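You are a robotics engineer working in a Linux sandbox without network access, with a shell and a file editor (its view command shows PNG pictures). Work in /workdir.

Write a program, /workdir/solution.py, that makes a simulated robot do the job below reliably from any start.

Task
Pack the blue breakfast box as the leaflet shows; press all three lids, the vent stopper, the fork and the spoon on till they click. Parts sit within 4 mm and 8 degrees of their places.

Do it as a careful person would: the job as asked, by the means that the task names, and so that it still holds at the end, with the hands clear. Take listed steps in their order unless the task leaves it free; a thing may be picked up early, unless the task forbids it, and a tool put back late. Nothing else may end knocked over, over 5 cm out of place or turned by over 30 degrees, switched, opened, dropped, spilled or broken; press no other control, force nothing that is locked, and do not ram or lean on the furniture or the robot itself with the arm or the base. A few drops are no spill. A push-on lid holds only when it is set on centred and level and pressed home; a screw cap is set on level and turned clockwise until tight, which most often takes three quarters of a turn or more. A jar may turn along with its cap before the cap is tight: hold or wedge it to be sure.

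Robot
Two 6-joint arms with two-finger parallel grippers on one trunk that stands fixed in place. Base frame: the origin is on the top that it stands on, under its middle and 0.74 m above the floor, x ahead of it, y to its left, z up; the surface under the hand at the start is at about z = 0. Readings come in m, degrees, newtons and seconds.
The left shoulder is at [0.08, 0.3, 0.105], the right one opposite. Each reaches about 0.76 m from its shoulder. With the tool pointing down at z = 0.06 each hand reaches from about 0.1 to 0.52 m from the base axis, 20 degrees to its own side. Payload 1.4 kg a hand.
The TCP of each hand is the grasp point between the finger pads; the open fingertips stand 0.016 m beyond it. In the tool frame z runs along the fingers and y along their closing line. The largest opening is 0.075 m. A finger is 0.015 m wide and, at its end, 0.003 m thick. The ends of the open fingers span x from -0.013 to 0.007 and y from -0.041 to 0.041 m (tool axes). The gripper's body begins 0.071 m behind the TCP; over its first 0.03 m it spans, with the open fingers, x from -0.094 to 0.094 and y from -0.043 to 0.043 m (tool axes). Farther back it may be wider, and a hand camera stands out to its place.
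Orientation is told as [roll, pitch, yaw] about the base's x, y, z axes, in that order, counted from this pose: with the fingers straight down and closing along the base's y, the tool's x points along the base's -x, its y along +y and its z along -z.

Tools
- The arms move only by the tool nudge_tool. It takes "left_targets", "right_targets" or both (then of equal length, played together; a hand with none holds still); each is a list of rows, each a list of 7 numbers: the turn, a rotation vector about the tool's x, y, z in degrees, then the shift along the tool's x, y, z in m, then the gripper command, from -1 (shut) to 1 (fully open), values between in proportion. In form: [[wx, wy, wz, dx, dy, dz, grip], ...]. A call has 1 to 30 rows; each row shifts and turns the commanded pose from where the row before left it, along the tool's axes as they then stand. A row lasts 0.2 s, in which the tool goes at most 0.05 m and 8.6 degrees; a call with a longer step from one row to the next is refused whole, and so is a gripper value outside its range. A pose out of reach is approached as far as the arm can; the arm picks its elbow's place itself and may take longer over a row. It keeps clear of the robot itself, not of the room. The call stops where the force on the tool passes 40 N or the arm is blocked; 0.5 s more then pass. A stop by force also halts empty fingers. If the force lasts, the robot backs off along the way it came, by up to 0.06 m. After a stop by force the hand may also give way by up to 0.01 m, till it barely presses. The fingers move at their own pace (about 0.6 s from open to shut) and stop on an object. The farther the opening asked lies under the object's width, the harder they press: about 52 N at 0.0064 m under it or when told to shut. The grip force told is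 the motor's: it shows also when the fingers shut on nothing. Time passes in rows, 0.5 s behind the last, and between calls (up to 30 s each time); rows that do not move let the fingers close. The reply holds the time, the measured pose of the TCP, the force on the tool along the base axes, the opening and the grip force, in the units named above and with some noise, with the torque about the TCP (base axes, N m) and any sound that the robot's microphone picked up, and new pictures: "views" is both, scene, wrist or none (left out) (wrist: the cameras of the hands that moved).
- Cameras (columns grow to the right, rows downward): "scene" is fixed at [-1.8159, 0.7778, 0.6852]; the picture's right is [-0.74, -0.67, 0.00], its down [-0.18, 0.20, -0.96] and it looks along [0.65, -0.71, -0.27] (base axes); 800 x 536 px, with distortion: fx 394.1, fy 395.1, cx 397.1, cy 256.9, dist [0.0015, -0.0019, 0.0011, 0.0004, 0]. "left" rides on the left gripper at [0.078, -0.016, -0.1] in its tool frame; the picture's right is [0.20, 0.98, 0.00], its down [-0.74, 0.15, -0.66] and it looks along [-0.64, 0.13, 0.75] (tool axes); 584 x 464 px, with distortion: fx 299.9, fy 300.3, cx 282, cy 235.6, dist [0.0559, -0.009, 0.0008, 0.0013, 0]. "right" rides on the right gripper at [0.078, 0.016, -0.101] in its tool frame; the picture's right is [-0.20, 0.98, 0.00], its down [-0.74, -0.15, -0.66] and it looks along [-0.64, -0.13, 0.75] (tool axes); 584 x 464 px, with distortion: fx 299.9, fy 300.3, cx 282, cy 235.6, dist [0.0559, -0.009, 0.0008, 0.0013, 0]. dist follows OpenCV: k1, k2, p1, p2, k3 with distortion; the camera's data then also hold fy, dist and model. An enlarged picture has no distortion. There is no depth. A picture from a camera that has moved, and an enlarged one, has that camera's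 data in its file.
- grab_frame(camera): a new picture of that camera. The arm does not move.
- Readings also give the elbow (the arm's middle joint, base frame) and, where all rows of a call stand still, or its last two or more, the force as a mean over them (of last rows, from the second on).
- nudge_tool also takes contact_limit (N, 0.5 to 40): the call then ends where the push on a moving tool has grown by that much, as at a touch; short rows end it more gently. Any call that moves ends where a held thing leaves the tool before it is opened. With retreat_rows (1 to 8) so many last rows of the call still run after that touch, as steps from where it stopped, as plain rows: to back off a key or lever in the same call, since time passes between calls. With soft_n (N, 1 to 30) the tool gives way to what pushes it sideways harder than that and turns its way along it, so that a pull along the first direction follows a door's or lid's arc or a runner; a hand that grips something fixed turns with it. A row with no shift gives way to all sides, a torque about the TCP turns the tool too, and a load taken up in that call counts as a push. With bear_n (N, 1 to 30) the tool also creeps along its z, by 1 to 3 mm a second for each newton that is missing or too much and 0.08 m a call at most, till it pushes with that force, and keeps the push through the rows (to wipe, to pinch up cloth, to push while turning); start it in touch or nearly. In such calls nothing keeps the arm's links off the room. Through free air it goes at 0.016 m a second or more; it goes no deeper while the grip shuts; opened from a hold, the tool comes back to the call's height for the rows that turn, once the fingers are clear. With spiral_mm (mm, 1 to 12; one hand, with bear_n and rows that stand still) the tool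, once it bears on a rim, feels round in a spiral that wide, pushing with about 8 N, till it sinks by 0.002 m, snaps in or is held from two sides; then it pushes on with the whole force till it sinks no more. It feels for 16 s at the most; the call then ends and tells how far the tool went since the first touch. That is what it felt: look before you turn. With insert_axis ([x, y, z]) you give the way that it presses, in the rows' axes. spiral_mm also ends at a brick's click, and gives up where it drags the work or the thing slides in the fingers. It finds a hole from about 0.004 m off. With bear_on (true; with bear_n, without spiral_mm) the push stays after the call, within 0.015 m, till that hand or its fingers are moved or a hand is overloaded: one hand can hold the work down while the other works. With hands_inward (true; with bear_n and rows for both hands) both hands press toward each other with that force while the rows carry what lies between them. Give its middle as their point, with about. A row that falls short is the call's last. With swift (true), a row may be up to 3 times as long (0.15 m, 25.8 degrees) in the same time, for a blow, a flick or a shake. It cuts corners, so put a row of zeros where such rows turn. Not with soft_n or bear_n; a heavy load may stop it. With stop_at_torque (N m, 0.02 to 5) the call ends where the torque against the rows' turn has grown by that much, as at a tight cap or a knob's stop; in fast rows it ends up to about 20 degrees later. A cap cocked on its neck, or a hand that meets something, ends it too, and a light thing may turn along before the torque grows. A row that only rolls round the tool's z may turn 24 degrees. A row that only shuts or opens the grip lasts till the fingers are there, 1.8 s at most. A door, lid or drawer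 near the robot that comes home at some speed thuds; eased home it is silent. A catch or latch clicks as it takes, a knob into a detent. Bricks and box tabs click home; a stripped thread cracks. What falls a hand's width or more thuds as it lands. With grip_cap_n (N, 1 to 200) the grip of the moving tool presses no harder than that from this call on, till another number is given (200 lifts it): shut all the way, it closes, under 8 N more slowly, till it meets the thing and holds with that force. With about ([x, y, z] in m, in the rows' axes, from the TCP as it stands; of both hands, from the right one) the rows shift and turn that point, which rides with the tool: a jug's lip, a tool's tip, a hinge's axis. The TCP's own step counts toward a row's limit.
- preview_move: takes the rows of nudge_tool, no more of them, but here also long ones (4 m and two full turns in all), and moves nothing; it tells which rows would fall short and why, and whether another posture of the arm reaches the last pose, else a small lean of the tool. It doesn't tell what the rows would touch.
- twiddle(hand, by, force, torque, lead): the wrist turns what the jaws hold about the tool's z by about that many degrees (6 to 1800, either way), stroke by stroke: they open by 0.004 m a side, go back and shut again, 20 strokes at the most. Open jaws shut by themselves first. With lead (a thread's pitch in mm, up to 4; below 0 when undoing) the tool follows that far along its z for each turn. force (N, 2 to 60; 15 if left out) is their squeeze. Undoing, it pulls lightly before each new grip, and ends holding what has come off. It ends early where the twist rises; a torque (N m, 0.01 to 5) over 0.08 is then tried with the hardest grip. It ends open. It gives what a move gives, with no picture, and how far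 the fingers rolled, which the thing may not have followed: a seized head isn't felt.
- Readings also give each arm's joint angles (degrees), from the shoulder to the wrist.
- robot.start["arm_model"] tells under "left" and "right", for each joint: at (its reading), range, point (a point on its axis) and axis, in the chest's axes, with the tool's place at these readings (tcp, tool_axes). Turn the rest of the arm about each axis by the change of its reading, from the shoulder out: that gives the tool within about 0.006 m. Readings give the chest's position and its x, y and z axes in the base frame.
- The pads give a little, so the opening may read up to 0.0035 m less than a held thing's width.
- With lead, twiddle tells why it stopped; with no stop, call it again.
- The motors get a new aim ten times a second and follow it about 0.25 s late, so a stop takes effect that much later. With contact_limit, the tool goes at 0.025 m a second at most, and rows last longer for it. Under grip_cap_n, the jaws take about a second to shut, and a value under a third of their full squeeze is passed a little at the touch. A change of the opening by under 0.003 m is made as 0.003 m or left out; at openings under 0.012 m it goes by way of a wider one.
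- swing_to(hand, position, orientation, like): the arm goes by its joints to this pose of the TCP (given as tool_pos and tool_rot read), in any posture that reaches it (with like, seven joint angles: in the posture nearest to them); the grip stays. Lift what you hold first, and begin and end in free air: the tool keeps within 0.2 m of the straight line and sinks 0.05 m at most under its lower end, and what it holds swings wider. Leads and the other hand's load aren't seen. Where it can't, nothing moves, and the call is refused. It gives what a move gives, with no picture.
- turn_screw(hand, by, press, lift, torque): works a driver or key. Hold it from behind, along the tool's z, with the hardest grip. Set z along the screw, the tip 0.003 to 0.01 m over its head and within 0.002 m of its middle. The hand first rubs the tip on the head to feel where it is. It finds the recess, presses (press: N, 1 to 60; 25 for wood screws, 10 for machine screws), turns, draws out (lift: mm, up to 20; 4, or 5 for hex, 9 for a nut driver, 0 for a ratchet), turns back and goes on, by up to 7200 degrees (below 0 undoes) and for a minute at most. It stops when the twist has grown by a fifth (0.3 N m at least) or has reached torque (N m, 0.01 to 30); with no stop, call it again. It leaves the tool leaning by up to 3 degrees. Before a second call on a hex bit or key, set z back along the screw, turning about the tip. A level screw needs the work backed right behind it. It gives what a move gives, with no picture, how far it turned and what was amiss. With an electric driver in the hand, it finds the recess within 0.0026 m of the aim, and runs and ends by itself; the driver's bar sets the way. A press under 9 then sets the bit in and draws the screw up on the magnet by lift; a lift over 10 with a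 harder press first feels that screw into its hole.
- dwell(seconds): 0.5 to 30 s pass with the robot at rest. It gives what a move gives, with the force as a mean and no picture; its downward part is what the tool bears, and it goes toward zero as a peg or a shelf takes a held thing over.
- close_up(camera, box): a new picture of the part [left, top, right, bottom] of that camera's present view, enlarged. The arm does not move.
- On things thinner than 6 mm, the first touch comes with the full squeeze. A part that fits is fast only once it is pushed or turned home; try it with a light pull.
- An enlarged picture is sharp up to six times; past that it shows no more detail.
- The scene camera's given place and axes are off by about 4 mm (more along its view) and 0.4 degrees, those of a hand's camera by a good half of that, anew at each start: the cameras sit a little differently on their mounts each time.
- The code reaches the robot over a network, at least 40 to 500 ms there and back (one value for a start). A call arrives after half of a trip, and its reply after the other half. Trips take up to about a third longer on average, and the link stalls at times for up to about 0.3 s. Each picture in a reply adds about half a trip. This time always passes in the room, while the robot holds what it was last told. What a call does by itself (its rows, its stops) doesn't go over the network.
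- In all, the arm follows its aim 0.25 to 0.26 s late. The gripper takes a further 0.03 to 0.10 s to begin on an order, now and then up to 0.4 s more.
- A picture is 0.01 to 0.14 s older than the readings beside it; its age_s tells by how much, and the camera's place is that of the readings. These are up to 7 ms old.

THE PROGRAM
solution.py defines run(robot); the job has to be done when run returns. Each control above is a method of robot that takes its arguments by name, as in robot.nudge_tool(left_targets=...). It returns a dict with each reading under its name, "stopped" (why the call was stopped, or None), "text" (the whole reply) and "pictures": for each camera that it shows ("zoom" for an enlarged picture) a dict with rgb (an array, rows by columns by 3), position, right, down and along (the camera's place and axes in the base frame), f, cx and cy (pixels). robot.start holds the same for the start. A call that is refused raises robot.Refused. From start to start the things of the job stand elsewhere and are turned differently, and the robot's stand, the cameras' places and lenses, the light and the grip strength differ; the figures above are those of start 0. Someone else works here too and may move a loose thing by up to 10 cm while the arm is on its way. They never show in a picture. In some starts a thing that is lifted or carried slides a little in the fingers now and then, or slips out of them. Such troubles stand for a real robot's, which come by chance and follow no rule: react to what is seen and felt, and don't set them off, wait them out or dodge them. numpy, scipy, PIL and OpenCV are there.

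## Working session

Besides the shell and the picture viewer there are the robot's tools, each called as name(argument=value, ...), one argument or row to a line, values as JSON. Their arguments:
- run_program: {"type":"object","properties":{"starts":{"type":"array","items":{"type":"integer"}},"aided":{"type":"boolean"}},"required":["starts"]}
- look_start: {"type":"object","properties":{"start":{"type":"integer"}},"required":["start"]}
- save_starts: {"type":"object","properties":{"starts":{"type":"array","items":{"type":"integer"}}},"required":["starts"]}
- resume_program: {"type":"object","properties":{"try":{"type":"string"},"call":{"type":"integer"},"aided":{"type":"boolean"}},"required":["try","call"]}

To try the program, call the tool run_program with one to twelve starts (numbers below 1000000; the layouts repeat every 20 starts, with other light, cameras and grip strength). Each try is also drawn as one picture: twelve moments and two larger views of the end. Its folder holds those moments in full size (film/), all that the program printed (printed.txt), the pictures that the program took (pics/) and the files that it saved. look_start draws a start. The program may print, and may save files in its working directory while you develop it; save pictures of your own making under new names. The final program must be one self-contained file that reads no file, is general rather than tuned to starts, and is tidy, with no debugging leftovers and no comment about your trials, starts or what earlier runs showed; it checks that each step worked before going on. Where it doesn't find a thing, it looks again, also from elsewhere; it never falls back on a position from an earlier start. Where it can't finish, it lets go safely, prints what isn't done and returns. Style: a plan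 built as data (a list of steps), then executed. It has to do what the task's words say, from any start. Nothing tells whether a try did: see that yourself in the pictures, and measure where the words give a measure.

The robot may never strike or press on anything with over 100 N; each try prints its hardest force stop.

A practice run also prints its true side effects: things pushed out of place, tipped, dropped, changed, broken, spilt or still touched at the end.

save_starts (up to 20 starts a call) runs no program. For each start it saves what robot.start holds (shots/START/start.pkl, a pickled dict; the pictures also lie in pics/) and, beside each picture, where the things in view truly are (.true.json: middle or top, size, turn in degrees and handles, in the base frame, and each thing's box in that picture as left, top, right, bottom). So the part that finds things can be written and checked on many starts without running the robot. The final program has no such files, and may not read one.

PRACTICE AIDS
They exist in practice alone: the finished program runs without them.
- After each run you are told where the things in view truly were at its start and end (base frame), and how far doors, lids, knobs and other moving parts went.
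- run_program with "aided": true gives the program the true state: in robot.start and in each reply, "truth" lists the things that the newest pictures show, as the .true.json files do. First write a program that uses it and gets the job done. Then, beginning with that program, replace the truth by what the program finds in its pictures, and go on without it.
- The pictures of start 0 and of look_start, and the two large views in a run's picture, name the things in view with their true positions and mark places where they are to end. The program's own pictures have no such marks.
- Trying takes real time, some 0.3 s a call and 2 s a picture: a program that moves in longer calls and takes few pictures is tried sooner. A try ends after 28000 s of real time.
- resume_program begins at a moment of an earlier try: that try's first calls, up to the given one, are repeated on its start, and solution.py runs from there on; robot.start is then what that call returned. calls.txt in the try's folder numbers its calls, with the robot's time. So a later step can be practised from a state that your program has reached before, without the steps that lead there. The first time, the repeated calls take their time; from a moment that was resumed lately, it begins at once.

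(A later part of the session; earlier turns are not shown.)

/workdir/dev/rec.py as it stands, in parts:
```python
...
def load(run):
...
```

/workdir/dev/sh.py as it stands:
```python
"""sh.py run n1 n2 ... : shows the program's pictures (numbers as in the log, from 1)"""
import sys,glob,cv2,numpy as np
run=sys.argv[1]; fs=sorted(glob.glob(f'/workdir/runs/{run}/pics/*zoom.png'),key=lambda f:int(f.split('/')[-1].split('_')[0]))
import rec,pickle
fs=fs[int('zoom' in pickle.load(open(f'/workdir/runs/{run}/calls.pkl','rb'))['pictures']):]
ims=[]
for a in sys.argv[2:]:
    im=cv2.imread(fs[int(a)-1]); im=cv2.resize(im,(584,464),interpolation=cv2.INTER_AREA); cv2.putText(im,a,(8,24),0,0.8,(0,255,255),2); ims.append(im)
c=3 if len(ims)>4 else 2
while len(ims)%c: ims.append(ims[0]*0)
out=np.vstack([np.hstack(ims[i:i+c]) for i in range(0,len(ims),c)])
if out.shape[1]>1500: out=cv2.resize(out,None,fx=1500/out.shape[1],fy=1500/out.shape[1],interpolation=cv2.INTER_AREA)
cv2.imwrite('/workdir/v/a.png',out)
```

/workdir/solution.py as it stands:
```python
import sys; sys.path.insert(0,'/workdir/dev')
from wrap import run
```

```bash
cd /workdir; for r in 028_start38 028_start21; do a=$(grep 'STEP first sandwich' runs/$r/log.txt | sed 's/#//; s/\/.*//'); echo == $r; ./lg $r $a 999 135 | head -150; done
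```

```text
== 028_start38
#233/72 sight box [0 0.2 0.1 0.2 -0.5 0.4] m1.00 s552
#233/72 sight green pot lid [0 0 0.1 -0.1 0.5 0.9] m0.99 s301
#233/72 seated [0 0 0.1 -0.1 0.4 0.9] est(58.4 30.4 38.1 0) true(59.1 29.6 37 0 t0)
#233/72 STEP first sandwich
#233/72 carry first sandwich ('left', 2.6, '', 10, 10)
 .235 r n24 [169.8 -532.4 218.8] F [1 -2 2] w75.1 g0 
 .236 l n11 [463.7 379.3 107.9] F [-8 -0 -3] w75.1 g0 
#237/73 sight first sandwich [0 0 0.2 0.6 0.9 0.2] m0.87 s260
 .238 l n6 [467.4 382 66.3] F [1 -0 1] w56 g0 
#239/74 sight first sandwich [0 0 -0.1 0.6 -0.7 0.5] m0.77 s251
 .240 l n2 cont=15 [467.4 379.8 60.7] F [2 1 2] w56 g0 
 .241 l n3 cont=15 [467.7 381.1 47 ] F [-2 -1 -1] w56 g0 
#241/74 down 0.101 [-0.2 0.1 0 -0.2 0.9 -0.1]
 .242 l n1 grip=3.5 [467.5 381.2 46.3] F [1 0 0] w39.1 g2 
 .243 l n1 grip=3.5 [467.4 381.2 46.4] F [-1 1 -0] w37.3 g0 row 1 (left hand): the held thing left the tool; the commanded pose is 
 .244 l n1 [467.4 381.3 46.4] F [-0 0 1] w49.3 g0 
 .245 l n5 [468.3 381.3 106.9] F [-5 -1 -2] w49.3 g0 
#245/74 setback the first sandwich is not in the hand
#245/74 find first sandwich
 .246 l n11 [420 390.8 188.3] F [4 2 3] w75.1 g0 
 .248 l n6 [377.6 450.6 200.4] F [1 3 1] w75.1 g0 
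#249/76 search first sandwich [474 377.4 9.8] 8.43 m0.50 s554
#249/76 found [474 377.4 9.8] 8.43
 .250 l n7 [387.1 382.6 111.5] F [3 2 1] w75.1 g0 
 .252 l n9 [383.3 478.2 95.9] F [0 0 -0] w75.1 g0 
 .254 l n18 [483.2 364.2 120.1] F [-5 0 -2] w75.1 g0 
#255/79 orient first sandwich 0.00462 m0.44 s833
#255/79 carry first sandwich ('left', 2.6, '', 10, 10)
 .256 l n21 [470.2 389.5 96.8] F [-1 -0 0] w75.1 g0 
#257/80 sight first sandwich [0 0 0.2 0.1 -3.5 -1.7] m0.65 s221
 .258 l n6 [467.9 382.6 54.8] F [1 0 2] w54.4 g0 
#259/81 sight first sandwich [0 0 -0.3 1.7 -0.7 -0.5] m0.64 s251
 .260 l n2 cont=15 [472 383.7 47 ] F [1 -0 0] w54.4 g0 
 .261 l n3 cont=15 [470.4 384.6 33.5] F [6 1 1] w54.4 g0 
#261/81 down -0.184 [0 -0.2 -0.3 0.2 1.2 0.1]
 .262 l n1 grip=3.5 [471.1 383.8 33.6] F [-2 -0 -2] w35.8 g3 
 .263 l n1 grip=3.5 [471.1 383.8 33.6] F [-3 -1 -1] w35.8 g2 
 .264 l n6 [469.6 384 93.3] F [-4 -2 -2] w35.8 g3 
 .265 l n27 [327.7 -17.5 110.7] F [-3 3 -2] w35.8 g3 
 .267 r n16 [253.8 -200.9 182.1] F [-1 -2 -2] w75.1 g0 
#268/82 sight box [0 0 -0.2 -1 -2 0.5] m0.88 s367
#269/83 watcher box [-0.3 -0.1 -0.3 -0.4 -2.8 -1.4] m0.90 s462
#269/83 held first sandwich [0.2 -0.9 -0.3 1.9 -1.4 -1.8] m0.21 s325
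#269/83 slid? [0.2 -0.9 -0.3 1.9 -1.4 -1.8] m0.21 s325
#269/83 sight box [0 0 0 0 0.1 0.1] m0.86 s837
#269/83 at est(-40.1 -27.1 86.9 0.3) true(-42.4 -27.6 86 0 t4)
 .270 l n3 cont=15 [326.5 -20.2 97.9] F [2 -3 0] w35.6 g1 
 .271 l n9 cont=15 [326 -21.4 54.4] F [3 -3 1] w35.6 g1 
#272/84 sight box [-0.1 0.1 -0.2 0.4 -0.5 0.7] m0.82 s446
#273/85 watcher box [-0.3 0 -0.5 0 -3.2 -0.4] m0.84 s512 m0.86 s512
#273/85 held first sandwich [0 -1.1 0 -0.3 0 0.1] m0.16 s172
#273/85 sight box [0.2 0.1 -0.1 0 0.4 0.5] m0.84 s952
#273/85 at est(-36.4 -27.2 29.2 0) true(-38.9 -28.3 30 0 t4)
 .274 l n1 cont=15 [327 -20.2 51.8] F [0 -2 1] w35.6 g2 
 .275 l n1 cont=15 [326 -20.7 47.6] F [-4 4 -2] w35.6 g1 
 .276 l n1 cont=15 [327.7 -21 45 ] F [-3 4 -2] w35.8 g2 
#277/86 sight box [0.1 0.1 0.1 1.2 0.7 -0.4] m0.79 s363
#278/87 watcher box [-0.1 0.1 -0.4 1.2 -2 -0.3] m0.81 s492 m0.82 s492 m0.81 s492
#278/87 held first sandwich [0 1.3 0 0.5 0 0.2] m0.22 s145
#278/87 sight box [0 0 0 0 0 -0.1] m0.79 s858
#278/87 at est(-36.7 -26.6 20.2 0) true(-40.2 -27.7 20 0 t0)
#278/87 down 0.923 -0.28 -0.281
 .279 l n1 [327.8 -21.3 44.6] F [-3 3 -1] w45.7 g0 
 .280 l n6 [328.5 -19.9 104.7] F [-4 4 -2] w45.7 g0 
 .282 r n16 [172.5 -533 216.1] F [-1 2 -3] w75.1 g0 
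 .283 l n7 [273.5 -23.1 166.9] F [1 -4 2] w74.7 g0 
#284/88 sight box [-0.1 -0.1 0.1 -0.7 0 0] m1.00 s375
#284/88 sight first sandwich [0 0 -0.2 4.8 0.9 0.2] m0.42 s234
#284/88 seated [0 0 -0.2 -2.1 4.4 0.2] est(-39.6 -22.6 20.7 -0.2) true(-40.2 -27.7 20 0 t0)
#284/88 carry first sandwich ('left', 3.5, '', 0, 0)
 .286 l n40 [338 -11.3 104.7] F [-5 4 -2] w74.7 g0 
#287/89 sight box [0 0.1 0.2 1.9 1.2 -0.7] m1.00 s286
 .288 l n3 [338.8 -11.5 82.6] F [0 -1 -0] w59.8 g0 
#289/90 sight box [-0.1 -0.1 -0.3 -0.2 -0.6 0.4] m0.99 s323
 .290 l n1 cont=15 [337.8 -10.7 77.9] F [3 -2 2] w47.7 g0 
 .291 l n7 cont=15 [336.5 -10.3 46.3] F [0 -1 1] w47.7 g0 
#291/90 down 2.33 [0 0.1 0 -0.9 1.5 -2.3]
 .292 l n1 grip=3.5 [336 -9.9 45.5] F [0 0 1] w35.5 g1 
 .293 l n1 grip=3.5 [336 -9.9 45.5] F [1 0 0] w35.3 g1 
 .294 l n1 [337.2 -10.4 49.9] F [-2 2 -1] w35.3 g2 
 .295 l n1 cont=15 [332.9 -11.3 46.9] F [5 -4 0] w35.5 g2 
 .296 l n1 cont=15 [333.2 -10.8 46 ] F [4 -3 1] w35.5 g2 
 .297 l n1 [333.3 -10.6 45.9] F [1 -0 1] w46.4 g0 
 .298 l n5 [334.1 -9 104.9] F [-2 2 -2] w46.4 g0 
 .299 l n6 [327.7 35.4 155.7] F [2 -0 -1] w75.1 g0 
#300/91 sight box [0 0 0.2 -0.7 0.2 0] m1.00 s306
#300/91 sight first sandwich [0 0 -0.2 -2 2.2 0] m0.41 s269
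#300/91 seated [0 0 -0.2 -1.4 -2.5 0] est(-38.9 -29.5 20.5 -0.2) true(-39.3 -27.3 20 0 t0)
#300/91 carry first sandwich None
 .301 l n20 [172.3 532.8 217.8] F [1 1 0] w75.1 g0 
== 028_start21
#266/81 sight box [0 0 0 -0.1 -0.3 0.4] m1.00 s308
#266/81 sight green pot lid [0 0 -0.1 -0.6 -0.7 0.6] m0.99 s301
#266/81 seated [0 0 -0.1 0.8 0 0.6] est(58 31.3 37.8 0) true(58.6 31.4 37 0 t0)
#266/81 STEP first sandwich
#266/81 carry first sandwich ('left', 7.9, '', 17, 22)
 .267 r n22 [167.7 -531 214.5] F [1 -1 0] w75 g0 
 .268 l n13 [516.5 320.5 101.2] F [-3 0 -1] w75 g0 
#269/82 sight first sandwich [0.2 -0.9 -0.3 1.1 2 0.5] m0.49 s230
 .270 l n4 [518.1 323.7 67.6] F [7 0 1] w56 g0 
#271/83 sight first sandwich [-0.7 0.3 0 -0.1 -0.3 0.4] m0.45 s238
 .272 l n1 cont=15 [519.7 323.5 65.3] F [-8 -2 -2] w56 g0 
 .273 l n5 cont=15 [519.4 323.6 41.9] F [2 -0 0] w56 g0 
#273/83 down -1.14 [0.1 -0.1 0 0.2 -0.1 1.1]
 .274 l n1 grip=3.5 [520.4 324.2 42.8] F [7 0 3] w38.5 g8 
 .275 l n1 grip=3.5 [520.4 324 42.4] F [3 -0 3] w37.7 g4 
 .276 l n6 [520.8 322.8 102.4] F [-6 0 -4] w37.4 g3 
 .278 l n51 [306.1 50.5 111.6] F [-1 1 -2] w37.4 g3 
 .279 r n15 [326.3 -134.7 173 ] F [-4 0 -2] w75 g0 
#280/84 sight box [0.2 0.1 0.2 -3.7 -2.7 -0.6] m0.89 s431
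#281/85 watcher box [0.2 -0.2 0.2 -1.4 -1.9 -0.7] m0.83 s598 m0.82 s598 m0.83 s598
#281/85 held first sandwich [0.5 2.2 -0.1 0.9 -1.9 2.2] m0.31 s347
#281/85 slid? [0.5 2.2 -0.1 0.9 -1.9 2.2] m0.31 s347
#281/85 sight box [0 0.1 0 0 0 0] m0.85 s990
#281/85 at est(-43.6 -24.5 87.9 -0.1) true(-43.2 -25.5 86 0 t8)
 .282 l n3 cont=15 [302.8 42.9 99.2] F [1 0 0] w37.4 g3 
 .283 l n10 cont=15 [301.2 44.6 53 ] F [-0 0 1] w37.4 g3 
#284/86 sight box [-0.1 0.1 -0.2 -0.1 -1.5 0.2] m0.61 s421
#285/87 watcher box [0.2 -0.2 0 -1.3 -3.5 -0.5] m0.83 s560 m0.81 s560 m0.79 s556
#285/87 held first sandwich [0 0.1 0 0.1 0 0.1] m0.05 s162
#285/87 sight box [0 0 0.1 0.2 0 0] m0.75 s982
#285/87 at est(-39.5 -28.2 29 0.4) true(-38.6 -29.9 27 0 t9)
 .286 l n1 cont=15 [302.1 43 50.1] F [-2 2 -2] w37.4 g2 
 .287 l n1 cont=15 [302.9 42.6 47.8] F [3 -2 1] w37.6 g4 
 .288 l n1 cont=15 [300.2 42.5 44.3] F [4 -2 1] w37.7 g5 
#289/88 sight box [-0.2 0 0.1 0.7 2 0.4] m0.73 s381
#290/89 watcher box [0.4 -0.1 0.3 -0.7 -3.2 0.2] m0.76 s539 m0.77 s537 m0.78 s540
#290/89 held first sandwich [0 0.1 0 0 0 0] m0.30 s133
#290/89 sight box [0 0 0 0 -0.3 -0.2] m0.80 s921
#290/89 at est(-35.6 -29.3 20.3 0.1) true(-35.7 -29.6 20 0 t2)
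#290/89 down 3.1 -0.234 -0.229
 .291 l n1 [300.9 41.6 43.5] F [2 -1 0] w46.7 g0 
 .292 l n6 [301.5 41.5 103.2] F [1 0 -1] w46.7 g0 
 .293 r n15 [171.4 -533.4 215.8] F [-1 1 -3] w75 g0 
 .294 l n9 [266.2 25.7 193.7] F [0 1 0] w74.6 g0 
#295/90 sight box [0.1 -0.1 0 -1.1 0.9 -0.3] m1.00 s502
#295/90 sight first sandwich [0 0 0 1.5 0.5 0.1] m1.00 s269
#295/90 seated [0 0 0 1.2 -0.9 0.1] est(-36.3 -27.9 20.6 0) true(-35.8 -28.6 20 0 t0)
#295/90 STEP second sandwich
 .297 l n18 [158.5 403.1 121.4] F [2 -1 2] w74.6 g0 
 .299 l n21 [170.5 477.7 110.4] F [-1 -2 -1] w74.6 g0 
 .302 l n37 [169.9 482.6 96.9] F [0 1 2] w74.6 g0 
#303/93 orient second sandwich 0.00175 m0.59 s839
#303/93 carry second sandwich ('left', 1.5, '', 0, 0)
 .304 l n23 [155.7 464.8 101 ] F [-1 2 -2] w74.6 g0 
#305/94 sight second sandwich [0 0 -0.6 0.7 1.2 -0.1] m0.40 s265
 .306 l n5 [154.9 467.4 62.3] F [-0 -1 2] w55.7 g0 
#307/95 sight second sandwich [0 0 0.2 0.1 0.1 0.3] m0.40 s258
 .308 l n2 cont=15 [155.1 467.3 55.8] F [0 -0 2] w55.7 g0 
 .309 l n3 cont=15 [154.6 467.7 41.3] F [0 -0 1] w55.7 g0 
#309/95 down -0.604 [-0.1 -0.1 0 -0.4 0.4 0.6]
 .310 l n1 grip=3.5 [154.4 467.2 40.8] F [-1 -2 -0] w39.1 g9 
 .311 l n1 grip=3.5 [154.3 467.3 40.8] F [-1 -0 0] w37.7 g3 
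 .312 l n6 [156.7 466.6 100.2] F [0 -0 -2] w37.7 g3 
 .314 l n42 [350.1 40.1 111.7] F [-4 3 -2] w37.7 g4 
 .315 r n14 [350.9 -214.8 188.9] F [-2 -0 -2] w75 g0 
#316/96 sight box [0.1 0.1 0.1 1.3 0.7 -0.4] m1.00 s229
#317/97 watcher box [-0.3 0.2 0.1 -0.8 -1.4 -1.4] m1.00 s243
#317/97 held second sandwich [0 -0.4 -0.1 0 -0.5 0.2] m0.29 s328
#317/97 slid? [-0.5 -7.4 -0.6 2.4 1.5 5.9] m0.45 s317
#317/97 sight box [0 0 0 0 0 0.1] m1.00 s476
#317/97 at est(-36.7 24.3 83.7 0.8) true(-37 22.7 89 0 t0)
 .318 l n2 cont=15 [353.3 37.1 101.1] F [-1 2 -1] w37.7 g2 
 .319 l n10 cont=15 [349 37.1 54.7] F [1 -1 -0] w37.7 g3 
#320/98 sight box [0.2 -0.1 -0.1 -1.3 -1.7 0.3] m0.96 s509
#321/99 watcher box [0 0.1 0 -2 -2.8 -1] m0.99 s155
#321/99 held second sandwich [0 -0.9 0 -0.3 0.1 -0.1] m0.38 s194
#321/99 sight box [0.2 -0.1 0 -0.1 0.1 -0.1] m0.96 s664
#321/99 at est(-39.5 26 27.9 0.1) true(-38.2 23.5 33 0 t7)
 .322 l n1 cont=15 [349.9 35.4 53.7] F [-3 3 -1] w37.7 g4 
 .323 l n1 cont=15 [350 34.3 49.7] F [-1 0 1] w37.7 g3 
 .324 l n1 cont=15 [348.9 34.6 47.6] F [6 -5 1] w37.8 g3 
#325/100 sight box [0.1 0 0.1 0.2 0 0.4] m0.95 s475
#326/101 watcher box [0.1 0 0.1 -2 -2.7 -0.8] m0.99 s136
#326/101 held second sandwich [0 -0.4 0 0 0 0] m0.26 s177
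#326/101 sight box [0 0 0 0 0 0] m0.96 s611
#326/101 at est(-37.2 26.4 20.3 -0.2) true(-36.2 23.8 25 -1 t6)
#326/101 down 0.87 -0.168 -0.168
 .327 l n1 [349 35.2 47.3] F [-0 1 -1] w47.8 g0 
 .328 l n6 [351 37.1 108.1] F [-6 4 -3] w47.8 g0 
 .329 r n14 [172.2 -533 215.7] F [1 0 -1] w75 g0 
 .330 l n7 [318.5 9.3 147.9] F [2 -3 1] w74.8 g0 
#331/102 sight box [-0.3 0.1 -0.3 0.2 0.6 0.1] m1.00 s442
#331/102 sight second sandwich [0 0 -0.9 -2.4 0.4 0] m1.00 s247
#331/102 seated [0 0 -0.9 0.2 -3 0] est(-37.3 24 20.5 -0.9) true(-37.2 23.6 20 -1 t0)
#331/102 carry second sandwich ('left', 3, '', 0, 0)
 .332 l n6 [351.4 37.5 104.5] F [-4 6 -2] w74.8 g0 
#333/103 sight box [-0.1 0.2 0.3 0.6 -0.5 -0.6] m0.98 s457
 .334 l n3 [349.8 38.3 84.7] F [2 -3 1] w59.9 g0 
#335/104 sight box [-0.1 0.1 0 0.5 -0.1 0.3] m0.99 s528
 .336 l n2 cont=15 [350.9 39.1 78.6] F [0 0 2] w46.8 g0 
 .337 l n7 cont=15 [350.1 37.3 45.4] F [1 -2 0] w46.8 g0 
#337/104 down 1.38 [0.1 0 0.1 -0.3 -0.4 -1.4]
 .338 l n1 grip=3.5 [350.5 37.1 45.4] F [-2 3 1] w38.8 g2 
 .339 l n1 grip=3.5 [350.6 37.4 45.7] F [-1 -0 -1] w37.4 g0 row 1 (left hand): the held thing left the tool; the commanded pose is 
 .340 l n1 [350.6 37.4 45.7] F [-0 0 0] w49.4 g0 
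 .341 l n6 [350.8 38.7 104.2] F [-1 1 -2] w49.4 g0 
#341/104 setback the second sandwich is not in the hand
#341/104 find second sandwich
 .342 l n5 [258 45.5 178.5] F [2 -2 2] w75 g0 
 .344 l n6 [366.3 85.2 206.4] F [-4 3 -3] w75 g0 
#345/106 search second sandwich [290.5 47.8 4.2] 0.918 m0.37 s512
#345/106 found [290.5 47.8 4.2] 0.918
 .346 l n6 [254.4 19.3 186.8] F [0 -4 2] w75 g0 
#347/107 sight box [0 0 -0.6 4 -5.4 0.1] m0.27 s427
 .348 l n15 [315.8 26.7 137.8] F [-3 4 -2] w75 g0 
#349/108 sight box [0.1 0 -0.6 5 0.8 -0.4] m0.47 s331
#349/108 setback the second sandwich is not in its place
#349/108 find second sandwich
 .350 l n6 [235.8 37.1 180.6] F [1 -6 2] w75 g0 
 .352 l n12 [291.9 87.9 247.1] F [1 -1 0] w75 g0 
#353/110 search second sandwich [290.9 54.3 0 ] 0.000102 m0.41 s353
#353/110 found [290.9 54.3 0 ] 0.000102
 .354 l n7 [322.3 88 151.4] F [-2 0 0] w75 g0 
 .356 l n9 [269.6 77.5 128.5] F [2 -2 2] w75 g0 
 .358 l n23 [265.2 5.5 155.6] F [-2 4 -1] w75 g0 
#359/113 orient second sandwich 0.259 m0.44 s390
#359/113 carry second sandwich None
 .360 l n25 [165.7 530.3 221 ] F [2 3 3] w75 g0 
```

```bash
cd /workdir; grep -il broken runs/*/*.txt | head; tail -3 runs/028_start21/printed.txt; for r in runs/01[4-9]* runs/020* runs/028*; do echo -n "$(basename $r): "; grep -E 'grip=3\.5' $r/log.txt | sed -E 's/.* (w[0-9.]+ g[0-9]+)(.{0,8}).*/\1\2;/' | tr '\n' ' '; echo; done | grep ';'
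```

```text
/tmp/sol.py:1418: RuntimeWarning: invalid value encountered in scalar subtract
  detour = (self.start.least + self.goal.least).min() - self.start.least.min() - self.goal.least.min()
Stopped, as no hand can take the second sandwich to its place. Not done: second sandwich, box lid, stopper, fork, spoon
019_start6: w40.7 g5  ; w39.9 g3  ; w35.7 g0  ; w35.7 g0  ; w38.0 g0  ; w38.0 g0  ; w40.7 g6  ; w39.9 g3  ; 
020_start14: w40.0 g12  ; w38.2 g2  ; w38.7 g2  ; w36.1 g6 row 1 (; w40.7 g1  ; w37.4 g4  ; w38.1 g4  ; w38.0 g3  ; 
020_start17: w40.5 g1  ; w37.4 g4  ; w38.3 g3  ; w38.3 g3  ; w37.2 g4  ; w37.2 g4 row 1 (; 
020_start18: w40.6 g2  ; w36.8 g5 row 1 (; w38.7 g3  ; w38.7 g2  ; w38.7 g2  ; w38.7 g3  ; 
020_start19: w38.1 g3  ; w38.1 g2  ; w39.6 g2  ; w36.6 g5 row 1 (; 
020_start9: w36.9 g4 row 1 (; w36.9 g4  ; w40.3 g1  ; w37.2 g4 row 1 (; 
028_start21: w38.5 g8  ; w37.7 g4  ; w39.1 g9  ; w37.7 g3  ; w38.8 g2  ; w37.4 g0 row 1 (; 
028_start26: w38.1 g8  ; w37.2 g5  ; w37.5 g4  ; w37.5 g4  ; 
028_start34: w37.7 g5  ; w37.2 g4  ; w39.0 g2  ; w39.0 g2  ; w39.8 g4  ; w39.5 g3  ; 
028_start35: w40.2 g1  ; w36.4 g4 row 1 (; 
028_start36: w38.8 g2  ; w38.8 g2  ; w38.9 g3  ; w38.8 g3  ; w37.5 g6  ; w37.0 g4 row 1 (; 
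028_start38: w39.1 g2  ; w37.3 g0 row 1 (; w35.8 g3  ; w35.8 g2  ; w35.5 g1  ; w35.3 g1  ; grep: runs/017_start0/log.txt: No such file or directory
```

```bash
cd /workdir; ./py sh.py 028_start38 74 82 83 86 88 91
```

```text
(no output)
```

View /workdir/v/a.png

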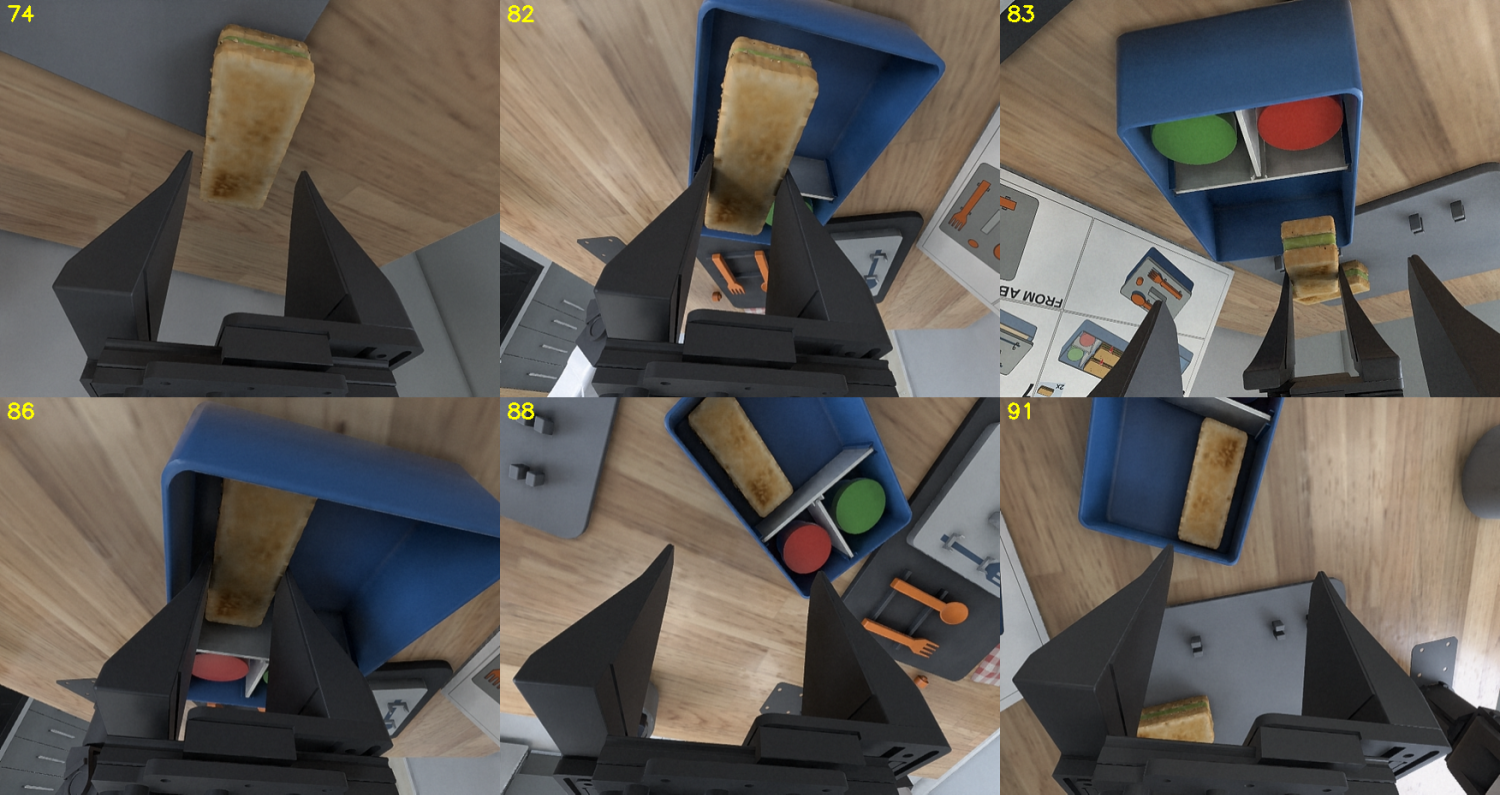

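```bash
cd /workdir; ./py - <<'EOF'
import rec
st,c=rec.load('/workdir/runs/028_start38')
for i in (240,241,242,243):
    print(i+1,c[i][1], '\n', [l for l in c[i][2]['text'].splitlines() if not l.startswith(('right','chest','left_joint','left_elbow'))])
EOF
grep -l "grip_cap" runs/*/solution.py | head -20; sed -n '240,245p' runs/028_start38/calls.txt | cut -c1-200
```

```text
241 {'left_targets': [[-0.03150619354514828, -0.21481603529754673, -0.25898620501736247, 0.00019600179154877218, 0.00015528155633612317, 0.004628472315340887, np.float64(0.4933333333333336)], [-7.793124686385378e-07, -0.0003698659543350918, -7.517772368632168e-06, 0.000785161780046062, -4.18325611420689e-05, 0.004534295937659014, np.float64(0.4933333333333336)], [5.274318144192872e-06, -0.0004394234343113044, -9.481928712530837e-06, 0.0007848203686372512, -4.1850001329002406e-05, 0.004533940025382481, np.float64(0.4933333333333336)]], 'contact_limit': 15} 
 ['t: 475.2', 'left_tool_pos: [0.4677, 0.3811, 0.047]', 'left_tool_rot: [1.0, -9.3, 16.1]', 'left_ft_force: [-1.8, -0.7, -0.7]', 'left_torque: [0.01, 0.01, 0.01]', 'left_width: 0.056', 'left_gripper_force: 0.0', "left joints allow a turn about the tool's z of: [120.0, -110.0]", 'head pan, tilt: [-5.0, 55.0]']
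242 {'left_targets': [[0.0, 0.0, 0.0, 0.0, 5.551115123125783e-17, 0.0, -0.013333333333333308]], 'grip_cap_n': 3.5} 
 ['t: 476.9', 'left_tool_pos: [0.4675, 0.3812, 0.0463]', 'left_tool_rot: [1.0, -9.3, 16.2]', 'left_ft_force: [0.8, 0.2, 0.4]', 'left_mean force: [1.52, 0.43, 1.1]', 'left_torque: [0.0, -0.04, -0.05]', 'left_width: 0.0391', 'left_gripper_force: 2.4', "left joints allow a turn about the tool's z of: [120.0, -110.0]", 'head pan, tilt: [-5.0, 55.0]']
243 {'left_targets': [[0.0, 0.0, 0.0, 0.0, 5.551115123125783e-17, 0.0, -0.013333333333333308]], 'grip_cap_n': 3.5} 
 ['t: 478.1', 'left_tool_pos: [0.4674, 0.3812, 0.0464]', 'left_tool_rot: [1.0, -9.3, 16.2]', 'left_ft_force: [-1.0, 0.7, -0.5]', 'left_mean force: [-0.02, 0.32, 1.27]', 'left_torque: [0.03, 0.0, -0.01]', 'left_width: 0.0373', 'left_gripper_force: 0.0', "left joints allow a turn about the tool's z of: [120.0, -110.0]", 'head pan, tilt: [-5.0, 55.0]', 'stopped in row 1 (left hand): the held thing left the tool; the commanded pose is now the measured one']
244 {'left_targets': [[0.0, 0.0, 0.0, -1.1102230246251565e-16, 0.0, 6.938893903907228e-18, np.float64(0.30666666666666687)]]} 
 ['t: 479.1', 'left_tool_pos: [0.4674, 0.3813, 0.0464]', 'left_tool_rot: [1.0, -9.3, 16.2]', 'left_ft_force: [-0.2, 0.3, 0.7]', 'left_mean force: [-0.01, -0.01, 0.16]', 'left_torque: [0.01, 0.0, -0.03]', 'left_width: 0.0493', 'left_gripper_force: 0.1', "left joints allow a turn about the tool's z of: [120.0, -110.0]", 'head pan, tilt: [-5.0, 55.0]']
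240 473.9 s nudge_tool
241 475.2 s nudge_tool
242 476.9 s nudge_tool
243 478.1 s nudge_tool
244 479.1 s nudge_tool
245 480.8 s nudge_tool
```

```bash
cd /workdir; cat > solution.py <<'EOF'
def run(robot):
    out=[]
    def show(tag,r): out.append('%s %.1f/%.1f%s'%(tag,r['left_width']*1000,r['left_gripper_force'],'!'*bool(r.get('stopped'))))
    def grip(w,n=3,**k):
        r=robot.nudge_tool(left_targets=[[0,0,0,0,0,0,w/37.5-1]],**k); show('\n%s %s t%.1f:'%(w,k.get('grip_cap_n',''),r['t']),r)
        for _ in range(n): show('',robot.dwell(seconds=0.5))
    grip(47,0)
    for cap in (1,2,3,4):
        grip(0,5,grip_cap_n=cap)
    grip(47,3); grip(0,5,grip_cap_n=1)
    grip(47,3); grip(0,5,grip_cap_n=3)
    grip(47,3); grip(0,5,grip_cap_n=1)
    grip(50,0)
    print(''.join(out))
EOF
```

```text
(no output)
```

resume_program(
  try="028_start38",
  call=241,
)

```text
start 38: the program ran to its end; ended at 540 s after 56 calls; force stops 0; side effects: none; picture: runs/029_start38/film.png
truly, at the start (base frame, m): blue breakfast box middle [0.337, -0.066, 0.028], turned -114.0 degrees; long divider middle [0.404, 0.128, 0.033], turned -90.0 degrees; short divider middle [0.259, 0.13, 0.033], turned 0.0 degrees; green dip pot middle [0.136, 0.159, 0.018], turned 177.0 degrees; red dip pot middle [0.234, 0.295, 0.028], turned -90.0 degrees; toasted sandwich middle [0.468, 0.38, 0.026], turned 16.0 degrees; toasted sandwich middle [0.419, 0.218, 0.026], turned 0.0 degrees; green pot lid middle [0.314, 0.21, 0.015], turned -90.0 degrees; red pot lid middle [0.255, 0.363, 0.015], turned -40.0 degrees; box lid middle [0.404, -0.325, 0.026], turned -90.0 degrees; orange fork middle [0.234, -0.309, 0.023], turned -90.0 degrees; orange spoon middle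 [0.294, -0.308, 0.023], turned -90.0 degrees; black packing board middle [0.344, -0.355, 0.009], turned -90.0 degrees; grey packing board middle [0.344, 0.235, 0.013], turned -90.0 degrees; leaflet middle [0.603, -0.075, 0.133], turned -92.0 degrees; napkin middle [0.326, -0.62, 0.024], its own corners [[0.333, -0.635, 0.001], [0.389, -0.701, 0.005], [0.402, -0.629, 0.031], [0.207, -0.533, 0.003]], 23% lying open
truly, at the end (base frame, m): blue breakfast box middle [0.337, -0.067, 0.028], turned -114.0 degrees; long divider middle [0.328, -0.086, 0.027], turned -114.0 degrees; short divider middle [0.313, -0.119, 0.027], turned -114.0 degrees; toasted sandwich middle [0.468, 0.382, 0.026], turned 16.0 degrees; toasted sandwich middle [0.419, 0.218, 0.026], turned 0.0 degrees; green pot lid middle [0.34, -0.133, 0.037], turned -129.0 degrees; red pot lid middle [0.285, -0.108, 0.037], turned -96.0 degrees; box lid middle [0.404, -0.325, 0.026], turned -90.0 degrees; orange vent stopper middle [0.176, -0.429, 0.009], turned 90.0 degrees; orange fork middle [0.234, -0.309, 0.023], turned -90.0 degrees; orange spoon middle [0.294, -0.308, 0.023], turned -90.0 degrees; grey packing board middle [0.344, 0.235, 0.013], turned -90.0 degrees; napkin middle [0.326, -0.62, 0.024], its own corners [[0.333, -0.635, 0.001], [0.389, -0.701, 0.005], [0.402, -0.629, 0.031], [0.207, -0.533, 0.003]], 23% lying open; black packing board middle [0.344, -0.355, 0.009], turned -90.0 degrees

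47  t476.3: 47.0/0.0
0 1 t477.8: 38.7/1.9 38.7/2.5 38.7/2.0 38.7/2.4 38.7/2.2 38.7/2.6
0 2 t484.4: 38.7/2.4 38.7/2.1 38.7/2.2 38.7/2.0 38.7/2.5 38.7/1.9
0 3 t490.9: 38.7/2.1 38.7/1.9 38.7/2.0 38.7/2.1 38.7/2.3 38.7/2.4
0 4 t498.0: 34.6/5.5 34.6/6.3 34.6/5.9 34.6/6.1 34.6/6.2 34.6/5.5
47  t504.8: 46.6/0.0 46.6/0.0 46.6/0.1 46.6/0.1
0 1 t509.3: 41.0/2.0 41.0/2.1 41.0/2.6 41.0/2.1 41.0/2.1 41.0/2.2
47  t516.1: 47.0/0.1 47.0/0.1 47.0/0.0 47.0/0.1
0 3 t521.6: 34.6/7.4 34.0/6.6 34.0/6.1 34.0/5.7 34.0/5.6 34.0/6.6
47  t528.3: 47.2/0.0 47.2/0.1 47.2/0.1 47.2/0.1
0 1 t533.0: 41.4/1.3 41.4/2.0 41.2/0.5 41.4/1.1 41.2/1.0 41.4/1.3
50  t539.8: 50.2/0.0
```

```bash
cd /workdir; cat > solution.py <<'EOF'
def run(robot):
    out=[]
    def show(tag,r): out.append('%s %.1f/%.1f%s'%(tag,r['left_width']*1000,r['left_gripper_force'],'!'*bool(r.get('stopped'))))
    def grip(w,n=3,**k):
        r=robot.nudge_tool(left_targets=[[0,0,0,0,0,0,w/37.5-1]],**k); show('\n%s %s t%.1f:'%(w,k.get('grip_cap_n',''),r['t']),r)
        for _ in range(n): show('',robot.dwell(seconds=0.5))
    show('start',robot.start)
    for _ in range(2): grip(37,1,grip_cap_n=3.5)
    grip(47,3); grip(0,3,grip_cap_n=1)
    grip(50,0)
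    print(''.join(out))
EOF
```

```text
(no output)
```

resume_program(
  try="028_start38",
  call=243,
)

```text
start 38: the program ran to its end; ended at 493 s after 13 calls; force stops 0; side effects: lunch sandwich1 broken; picture: runs/030_start38/film.png
truly, at the start (base frame, m): blue breakfast box middle [0.337, -0.066, 0.028], turned -114.0 degrees; long divider middle [0.404, 0.128, 0.033], turned -90.0 degrees; short divider middle [0.259, 0.13, 0.033], turned 0.0 degrees; green dip pot middle [0.136, 0.159, 0.018], turned 177.0 degrees; red dip pot middle [0.234, 0.295, 0.028], turned -90.0 degrees; toasted sandwich middle [0.468, 0.38, 0.026], turned 16.0 degrees; toasted sandwich middle [0.419, 0.218, 0.026], turned 0.0 degrees; green pot lid middle [0.314, 0.21, 0.015], turned -90.0 degrees; red pot lid middle [0.255, 0.363, 0.015], turned -40.0 degrees; box lid middle [0.404, -0.325, 0.026], turned -90.0 degrees; orange fork middle [0.234, -0.309, 0.023], turned -90.0 degrees; orange spoon middle [0.294, -0.308, 0.023], turned -90.0 degrees; black packing board middle [0.344, -0.355, 0.009], turned -90.0 degrees; grey packing board middle [0.344, 0.235, 0.013], turned -90.0 degrees; leaflet middle [0.603, -0.075, 0.133], turned -92.0 degrees; napkin middle [0.326, -0.62, 0.024], its own corners [[0.333, -0.635, 0.001], [0.389, -0.701, 0.005], [0.402, -0.629, 0.031], [0.207, -0.533, 0.003]], 23% lying open
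truly, at the end (base frame, m): blue breakfast box middle [0.337, -0.067, 0.028], turned -114.0 degrees; long divider middle [0.328, -0.086, 0.027], turned -114.0 degrees; short divider middle [0.313, -0.119, 0.027], turned -114.0 degrees; toasted sandwich middle [0.467, 0.382, 0.026], turned 16.0 degrees; toasted sandwich middle [0.419, 0.218, 0.026], turned 0.0 degrees; green pot lid middle [0.34, -0.133, 0.037], turned -129.0 degrees; red pot lid middle [0.285, -0.108, 0.037], turned -96.0 degrees; box lid middle [0.404, -0.325, 0.026], turned -90.0 degrees; orange vent stopper middle [0.176, -0.429, 0.009], turned 90.0 degrees; orange fork middle [0.234, -0.309, 0.023], turned -90.0 degrees; orange spoon middle [0.294, -0.308, 0.023], turned -90.0 degrees; grey packing board middle [0.344, 0.235, 0.013], turned -90.0 degrees; napkin middle [0.326, -0.62, 0.024], its own corners [[0.333, -0.635, 0.001], [0.389, -0.701, 0.005], [0.402, -0.629, 0.031], [0.207, -0.533, 0.003]], 23% lying open; black packing board middle [0.344, -0.355, 0.009], turned -90.0 degrees
start 37.3/0.1!
37 3.5 t479.4: 36.7/1.9 36.7/0.5
37 3.5 t481.4: 36.7/0.9 36.7/1.0
47  t483.6: 46.8/0.1 46.8/0.0 46.8/0.0 46.8/0.0
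0 1 t488.5: 36.9/1.1 37.1/1.2 37.1/1.6 37.1/1.6
50  t493.0: 49.9/0.1
```

```bash
cd /workdir; cat > solution.py <<'EOF'
def run(robot):
    out=[]
    def show(tag,r): out.append('%s %.1f/%.1f%s'%(tag,r['left_width']*1000,r['left_gripper_force'],'!'*bool(r.get('stopped'))))
    def grip(w,n=3,**k):
        r=robot.nudge_tool(left_targets=[[0,0,0,0,0,0,w/37.5-1]],**k); show('\n%s %s t%.1f:'%(w,k.get('grip_cap_n',''),r['t']),r)
        for _ in range(n): show('',robot.dwell(seconds=0.5))
    show('start',robot.start)
    for _ in range(3): show('',robot.dwell(seconds=0.5))
    grip(47,3); grip(0,3,grip_cap_n=1)
    for cap in (1,2,2.5,3):
        for _ in range(3): grip(56,0); grip(0,2,grip_cap_n=cap)
    grip(47,3); grip(0,3,grip_cap_n=1)
    grip(50,0)
    print(''.join(out))
EOF
```

```text
(no output)
```

resume_program(
  try="028_start38",
  call=242,
)

```text
start 38: the program ran to its end; ended at 568 s after 68 calls; force stops 0; side effects: lunch sandwich1 broken; picture: runs/031_start38/film.png
truly, at the start (base frame, m): blue breakfast box middle [0.337, -0.066, 0.028], turned -114.0 degrees; long divider middle [0.404, 0.128, 0.033], turned -90.0 degrees; short divider middle [0.259, 0.13, 0.033], turned 0.0 degrees; green dip pot middle [0.136, 0.159, 0.018], turned 177.0 degrees; red dip pot middle [0.234, 0.295, 0.028], turned -90.0 degrees; toasted sandwich middle [0.468, 0.38, 0.026], turned 16.0 degrees; toasted sandwich middle [0.419, 0.218, 0.026], turned 0.0 degrees; green pot lid middle [0.314, 0.21, 0.015], turned -90.0 degrees; red pot lid middle [0.255, 0.363, 0.015], turned -40.0 degrees; box lid middle [0.404, -0.325, 0.026], turned -90.0 degrees; orange fork middle [0.234, -0.309, 0.023], turned -90.0 degrees; orange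 spoon middle [0.294, -0.308, 0.023], turned -90.0 degrees; black packing board middle [0.344, -0.355, 0.009], turned -90.0 degrees; grey packing board middle [0.344, 0.235, 0.013], turned -90.0 degrees; leaflet middle [0.603, -0.075, 0.133], turned -92.0 degrees; napkin middle [0.326, -0.62, 0.024], its own corners [[0.333, -0.635, 0.001], [0.389, -0.701, 0.005], [0.402, -0.629, 0.031], [0.207, -0.533, 0.003]], 23% lying open
truly, at the end (base frame, m): blue breakfast box middle [0.337, -0.067, 0.028], turned -114.0 degrees; long divider middle [0.328, -0.086, 0.027], turned -114.0 degrees; short divider middle [0.313, -0.119, 0.027], turned -114.0 degrees; toasted sandwich middle [0.468, 0.382, 0.026], turned 16.0 degrees; toasted sandwich middle [0.419, 0.218, 0.026], turned 0.0 degrees; green pot lid middle [0.34, -0.133, 0.037], turned -129.0 degrees; red pot lid middle [0.285, -0.108, 0.037], turned -96.0 degrees; box lid middle [0.404, -0.325, 0.026], turned -90.0 degrees; orange vent stopper middle [0.176, -0.429, 0.009], turned 90.0 degrees; orange fork middle [0.234, -0.309, 0.023], turned -90.0 degrees; orange spoon middle [0.294, -0.308, 0.023], turned -90.0 degrees; grey packing board middle [0.344, 0.235, 0.013], turned -90.0 degrees; napkin middle [0.326, -0.62, 0.024], its own corners [[0.333, -0.635, 0.001], [0.389, -0.701, 0.005], [0.402, -0.629, 0.031], [0.207, -0.533, 0.003]], 23% lying open; black packing board middle [0.344, -0.355, 0.009], turned -90.0 degrees
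start 39.1/2.2 37.3/0.0 37.1/0.0 37.1/0.0
47  t481.2: 47.2/0.2 47.2/0.0 47.2/0.1 47.2/0.0
0 1 t486.3: 35.3/1.1 35.3/0.8 35.3/0.3 35.5/1.0
56  t490.9: 56.3/0.0
0 1 t493.2: 35.6/0.7 35.5/0.8 35.5/0.4
56  t496.5: 56.5/0.0
0 1 t498.7: 34.7/0.8 34.7/1.0 34.7/1.2
56  t502.1: 55.6/0.1
0 1 t504.7: 32.8/2.4 32.8/2.2 32.8/2.4
56  t508.1: 55.6/0.1
0 2 t510.3: 34.0/1.1 34.0/1.4 34.0/1.1
56  t513.6: 56.2/0.0
0 2 t515.9: 34.4/0.9 30.2/5.1 30.2/5.5
56  t519.2: 56.3/0.1
0 2 t522.0: 30.2/6.2 30.1/5.8 30.1/5.5
56  t525.4: 56.2/0.1
0 2.5 t527.6: 32.0/3.6 32.0/3.3 31.9/2.8
56  t531.0: 56.0/0.1
0 2.5 t533.2: 32.2/9.2 31.1/3.8 31.1/4.1
56  t536.6: 56.2/0.0
0 2.5 t538.8: 32.6/10.6 31.1/4.2 31.1/3.5
56  t542.2: 56.2/0.2
0 3 t544.4: 31.7/5.6 31.1/4.1 31.1/4.4
56  t547.8: 56.2/0.1
0 3 t550.0: 31.7/5.8 31.1/3.6 31.1/4.0
56  t553.4: 56.2/0.0
0 3 t555.4: 32.6/5.4 32.0/3.1 32.0/3.2
47  t558.8: 47.0/0.1 47.0/0.2 47.0/0.0 47.0/0.1
0 1 t563.7: 34.4/1.6 34.4/1.1 34.4/0.8 34.4/1.2
50  t568.1: 50.2/0.1
```

```bash
cd /workdir; cat > solution.py <<'EOF'
def run(robot):
    out=[]
    def show(tag,r): out.append('%s %.1f/%.1f%s'%(tag,r['left_width']*1000,r['left_gripper_force'],'!'*bool(r.get('stopped'))))
    def grip(w,n=0,quiet=False,**k):
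        r=robot.nudge_tool(left_targets=[[0,0,0,0,0,0,w/37.5-1]],**k)
        if not quiet: show('',r)
        for _ in range(n): show('',robot.dwell(seconds=0.5))
    for i in range(12):
        grip(52,0,True); grip(44.2,0,True); grip(41.1); grip(38,1); out.append(' |' if i%3<2 else '\n')
    for w in (40,39,38,37,36,35):
        for i in range(3):
            grip(48,0,True); robot.dwell(seconds=1); grip(w,1); out.append(' |' if i%3<2 else '\n')
    grip(50,0)
    print(''.join(out))
EOF
```

```text
(no output)
```

resume_program(
  try="028_start38",
  call=241,
)

```text
start 38: the program ran to its end; ended at 628 s after 133 calls; force stops 0; side effects: none; picture: runs/032_start38/film.png
truly, at the start (base frame, m): blue breakfast box middle [0.337, -0.066, 0.028], turned -114.0 degrees; long divider middle [0.404, 0.128, 0.033], turned -90.0 degrees; short divider middle [0.259, 0.13, 0.033], turned 0.0 degrees; green dip pot middle [0.136, 0.159, 0.018], turned 177.0 degrees; red dip pot middle [0.234, 0.295, 0.028], turned -90.0 degrees; toasted sandwich middle [0.468, 0.38, 0.026], turned 16.0 degrees; toasted sandwich middle [0.419, 0.218, 0.026], turned 0.0 degrees; green pot lid middle [0.314, 0.21, 0.015], turned -90.0 degrees; red pot lid middle [0.255, 0.363, 0.015], turned -40.0 degrees; box lid middle [0.404, -0.325, 0.026], turned -90.0 degrees; orange fork middle [0.234, -0.309, 0.023], turned -90.0 degrees; orange spoon middle [0.294, -0.308, 0.023], turned -90.0 degrees; black packing board middle [0.344, -0.355, 0.009], turned -90.0 degrees; grey packing board middle [0.344, 0.235, 0.013], turned -90.0 degrees; leaflet middle [0.603, -0.075, 0.133], turned -92.0 degrees; napkin middle [0.326, -0.62, 0.024], its own corners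 [[0.333, -0.635, 0.001], [0.389, -0.701, 0.005], [0.402, -0.629, 0.031], [0.207, -0.533, 0.003]], 23% lying open
truly, at the end (base frame, m): blue breakfast box middle [0.337, -0.067, 0.028], turned -114.0 degrees; long divider middle [0.328, -0.086, 0.027], turned -114.0 degrees; short divider middle [0.313, -0.119, 0.027], turned -114.0 degrees; toasted sandwich middle [0.467, 0.382, 0.026], turned 16.0 degrees; toasted sandwich middle [0.419, 0.218, 0.026], turned 0.0 degrees; green pot lid middle [0.34, -0.133, 0.037], turned -129.0 degrees; red pot lid middle [0.285, -0.108, 0.037], turned -96.0 degrees; box lid middle [0.404, -0.325, 0.026], turned -90.0 degrees; orange vent stopper middle [0.176, -0.429, 0.009], turned 90.0 degrees; orange fork middle [0.234, -0.309, 0.023], turned -90.0 degrees; orange spoon middle [0.294, -0.308, 0.023], turned -90.0 degrees; grey packing board middle [0.344, 0.235, 0.013], turned -90.0 degrees; napkin middle [0.326, -0.62, 0.024], its own corners [[0.333, -0.635, 0.001], [0.389, -0.701, 0.005], [0.402, -0.629, 0.031], [0.207, -0.533, 0.003]], 23% lying open; black packing board middle [0.344, -0.355, 0.009], turned -90.0 degrees
 40.3/1.3 37.8/2.9! 37.8/3.1 | 40.1/1.3 37.8/2.8 37.8/3.1 | 40.1/1.5 37.8/2.9! 37.8/2.6
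 40.1/1.4 37.8/3.2! 37.8/3.2 | 40.1/1.2 37.8/2.2 37.8/3.2 | 40.1/0.9 37.8/3.0! 37.8/3.4
 40.1/0.9 37.8/2.6! 37.8/2.8 | 40.1/0.9 37.8/3.3! 37.8/2.4 | 40.1/1.4 37.6/3.5 37.8/3.0
 40.3/1.4 37.8/2.9! 37.8/3.0 | 40.1/0.8 37.8/3.1 37.8/3.2 | 40.1/1.3 37.8/2.9 37.8/3.2
 40.1/1.7! 40.1/1.4 | 38.5/3.1! 38.5/2.6 | 38.9/2.2! 38.9/2.3
 39.2/1.6 39.2/2.3 | 38.0/2.4! 38.0/3.0 | 39.4/2.0 39.4/1.4
 37.3/3.7! 37.4/3.5 | 36.7/4.5! 36.7/3.8 | 38.2/2.5! 38.2/2.3
 37.1/3.3! 37.1/3.6 | 35.6/5.4! 35.6/5.3 | 37.4/3.5 37.4/3.3
 35.5/5.5! 35.5/5.2 | 36.4/4.0 36.4/4.9 | 35.3/5.7! 35.3/5.4
 34.6/5.7! 34.6/6.3 | 35.5/4.5 35.5/4.5 | 34.9/5.6! 34.9/5.2
 49.9/0.0
```

```bash
cd /workdir; cat > solution.py <<'EOF'
def run(robot):
    out=[]
    def show(tag,r): out.append('%s %.1f/%.1f%s'%(tag,r['left_width']*1000,r['left_gripper_force'],'!'*bool(r.get('stopped'))))
    def grip(w,n=0,quiet=False,**k):
        r=robot.nudge_tool(left_targets=[[0,0,0,0,0,0,w/37.5-1]],**k)
        if not quiet: show('',r)
        for _ in range(n): show('',robot.dwell(seconds=0.5))
    if robot.start['t']<500:
        for i in range(24):
            grip(47+i%5*2.3,0,True); robot.dwell(seconds=1); grip(37,1,grip_cap_n=3.5); out.append(' |' if i%6<5 else '\n')
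    else:
        for i in range(90):
            grip(46.8,0,True,grip_cap_n=200); grip(41,0,i%5>0); grip(38,0,i%5>0); out.append('' if i%5 else ' |' if i%30<25 else '\n')
    grip(47,0)
    print(''.join(out))
EOF
./lg 028_start21 337 337; sed -n 337p runs/028_start21/calls.txt; ./lg 028_start21 90 112 100 | grep -E 'grip=|STEP'
```

```text
 .337 l n7 cont=15 [350.1 37.3 45.4] F [1 -2 0] w46.8 g0 
#337/104 down 1.38 [0.1 0 0.1 -0.3 -0.4 -1.4]
337 661.4 s nudge_tool
#90/34 STEP red pot
 .98 l n1 grip=10 [233.4 400.2 52.3] F [-1 0 -0] w40 g8 
 .99 l n1 grip=10 [233.4 400.2 52.3] F [-0 -1 0] w40 g9 
```

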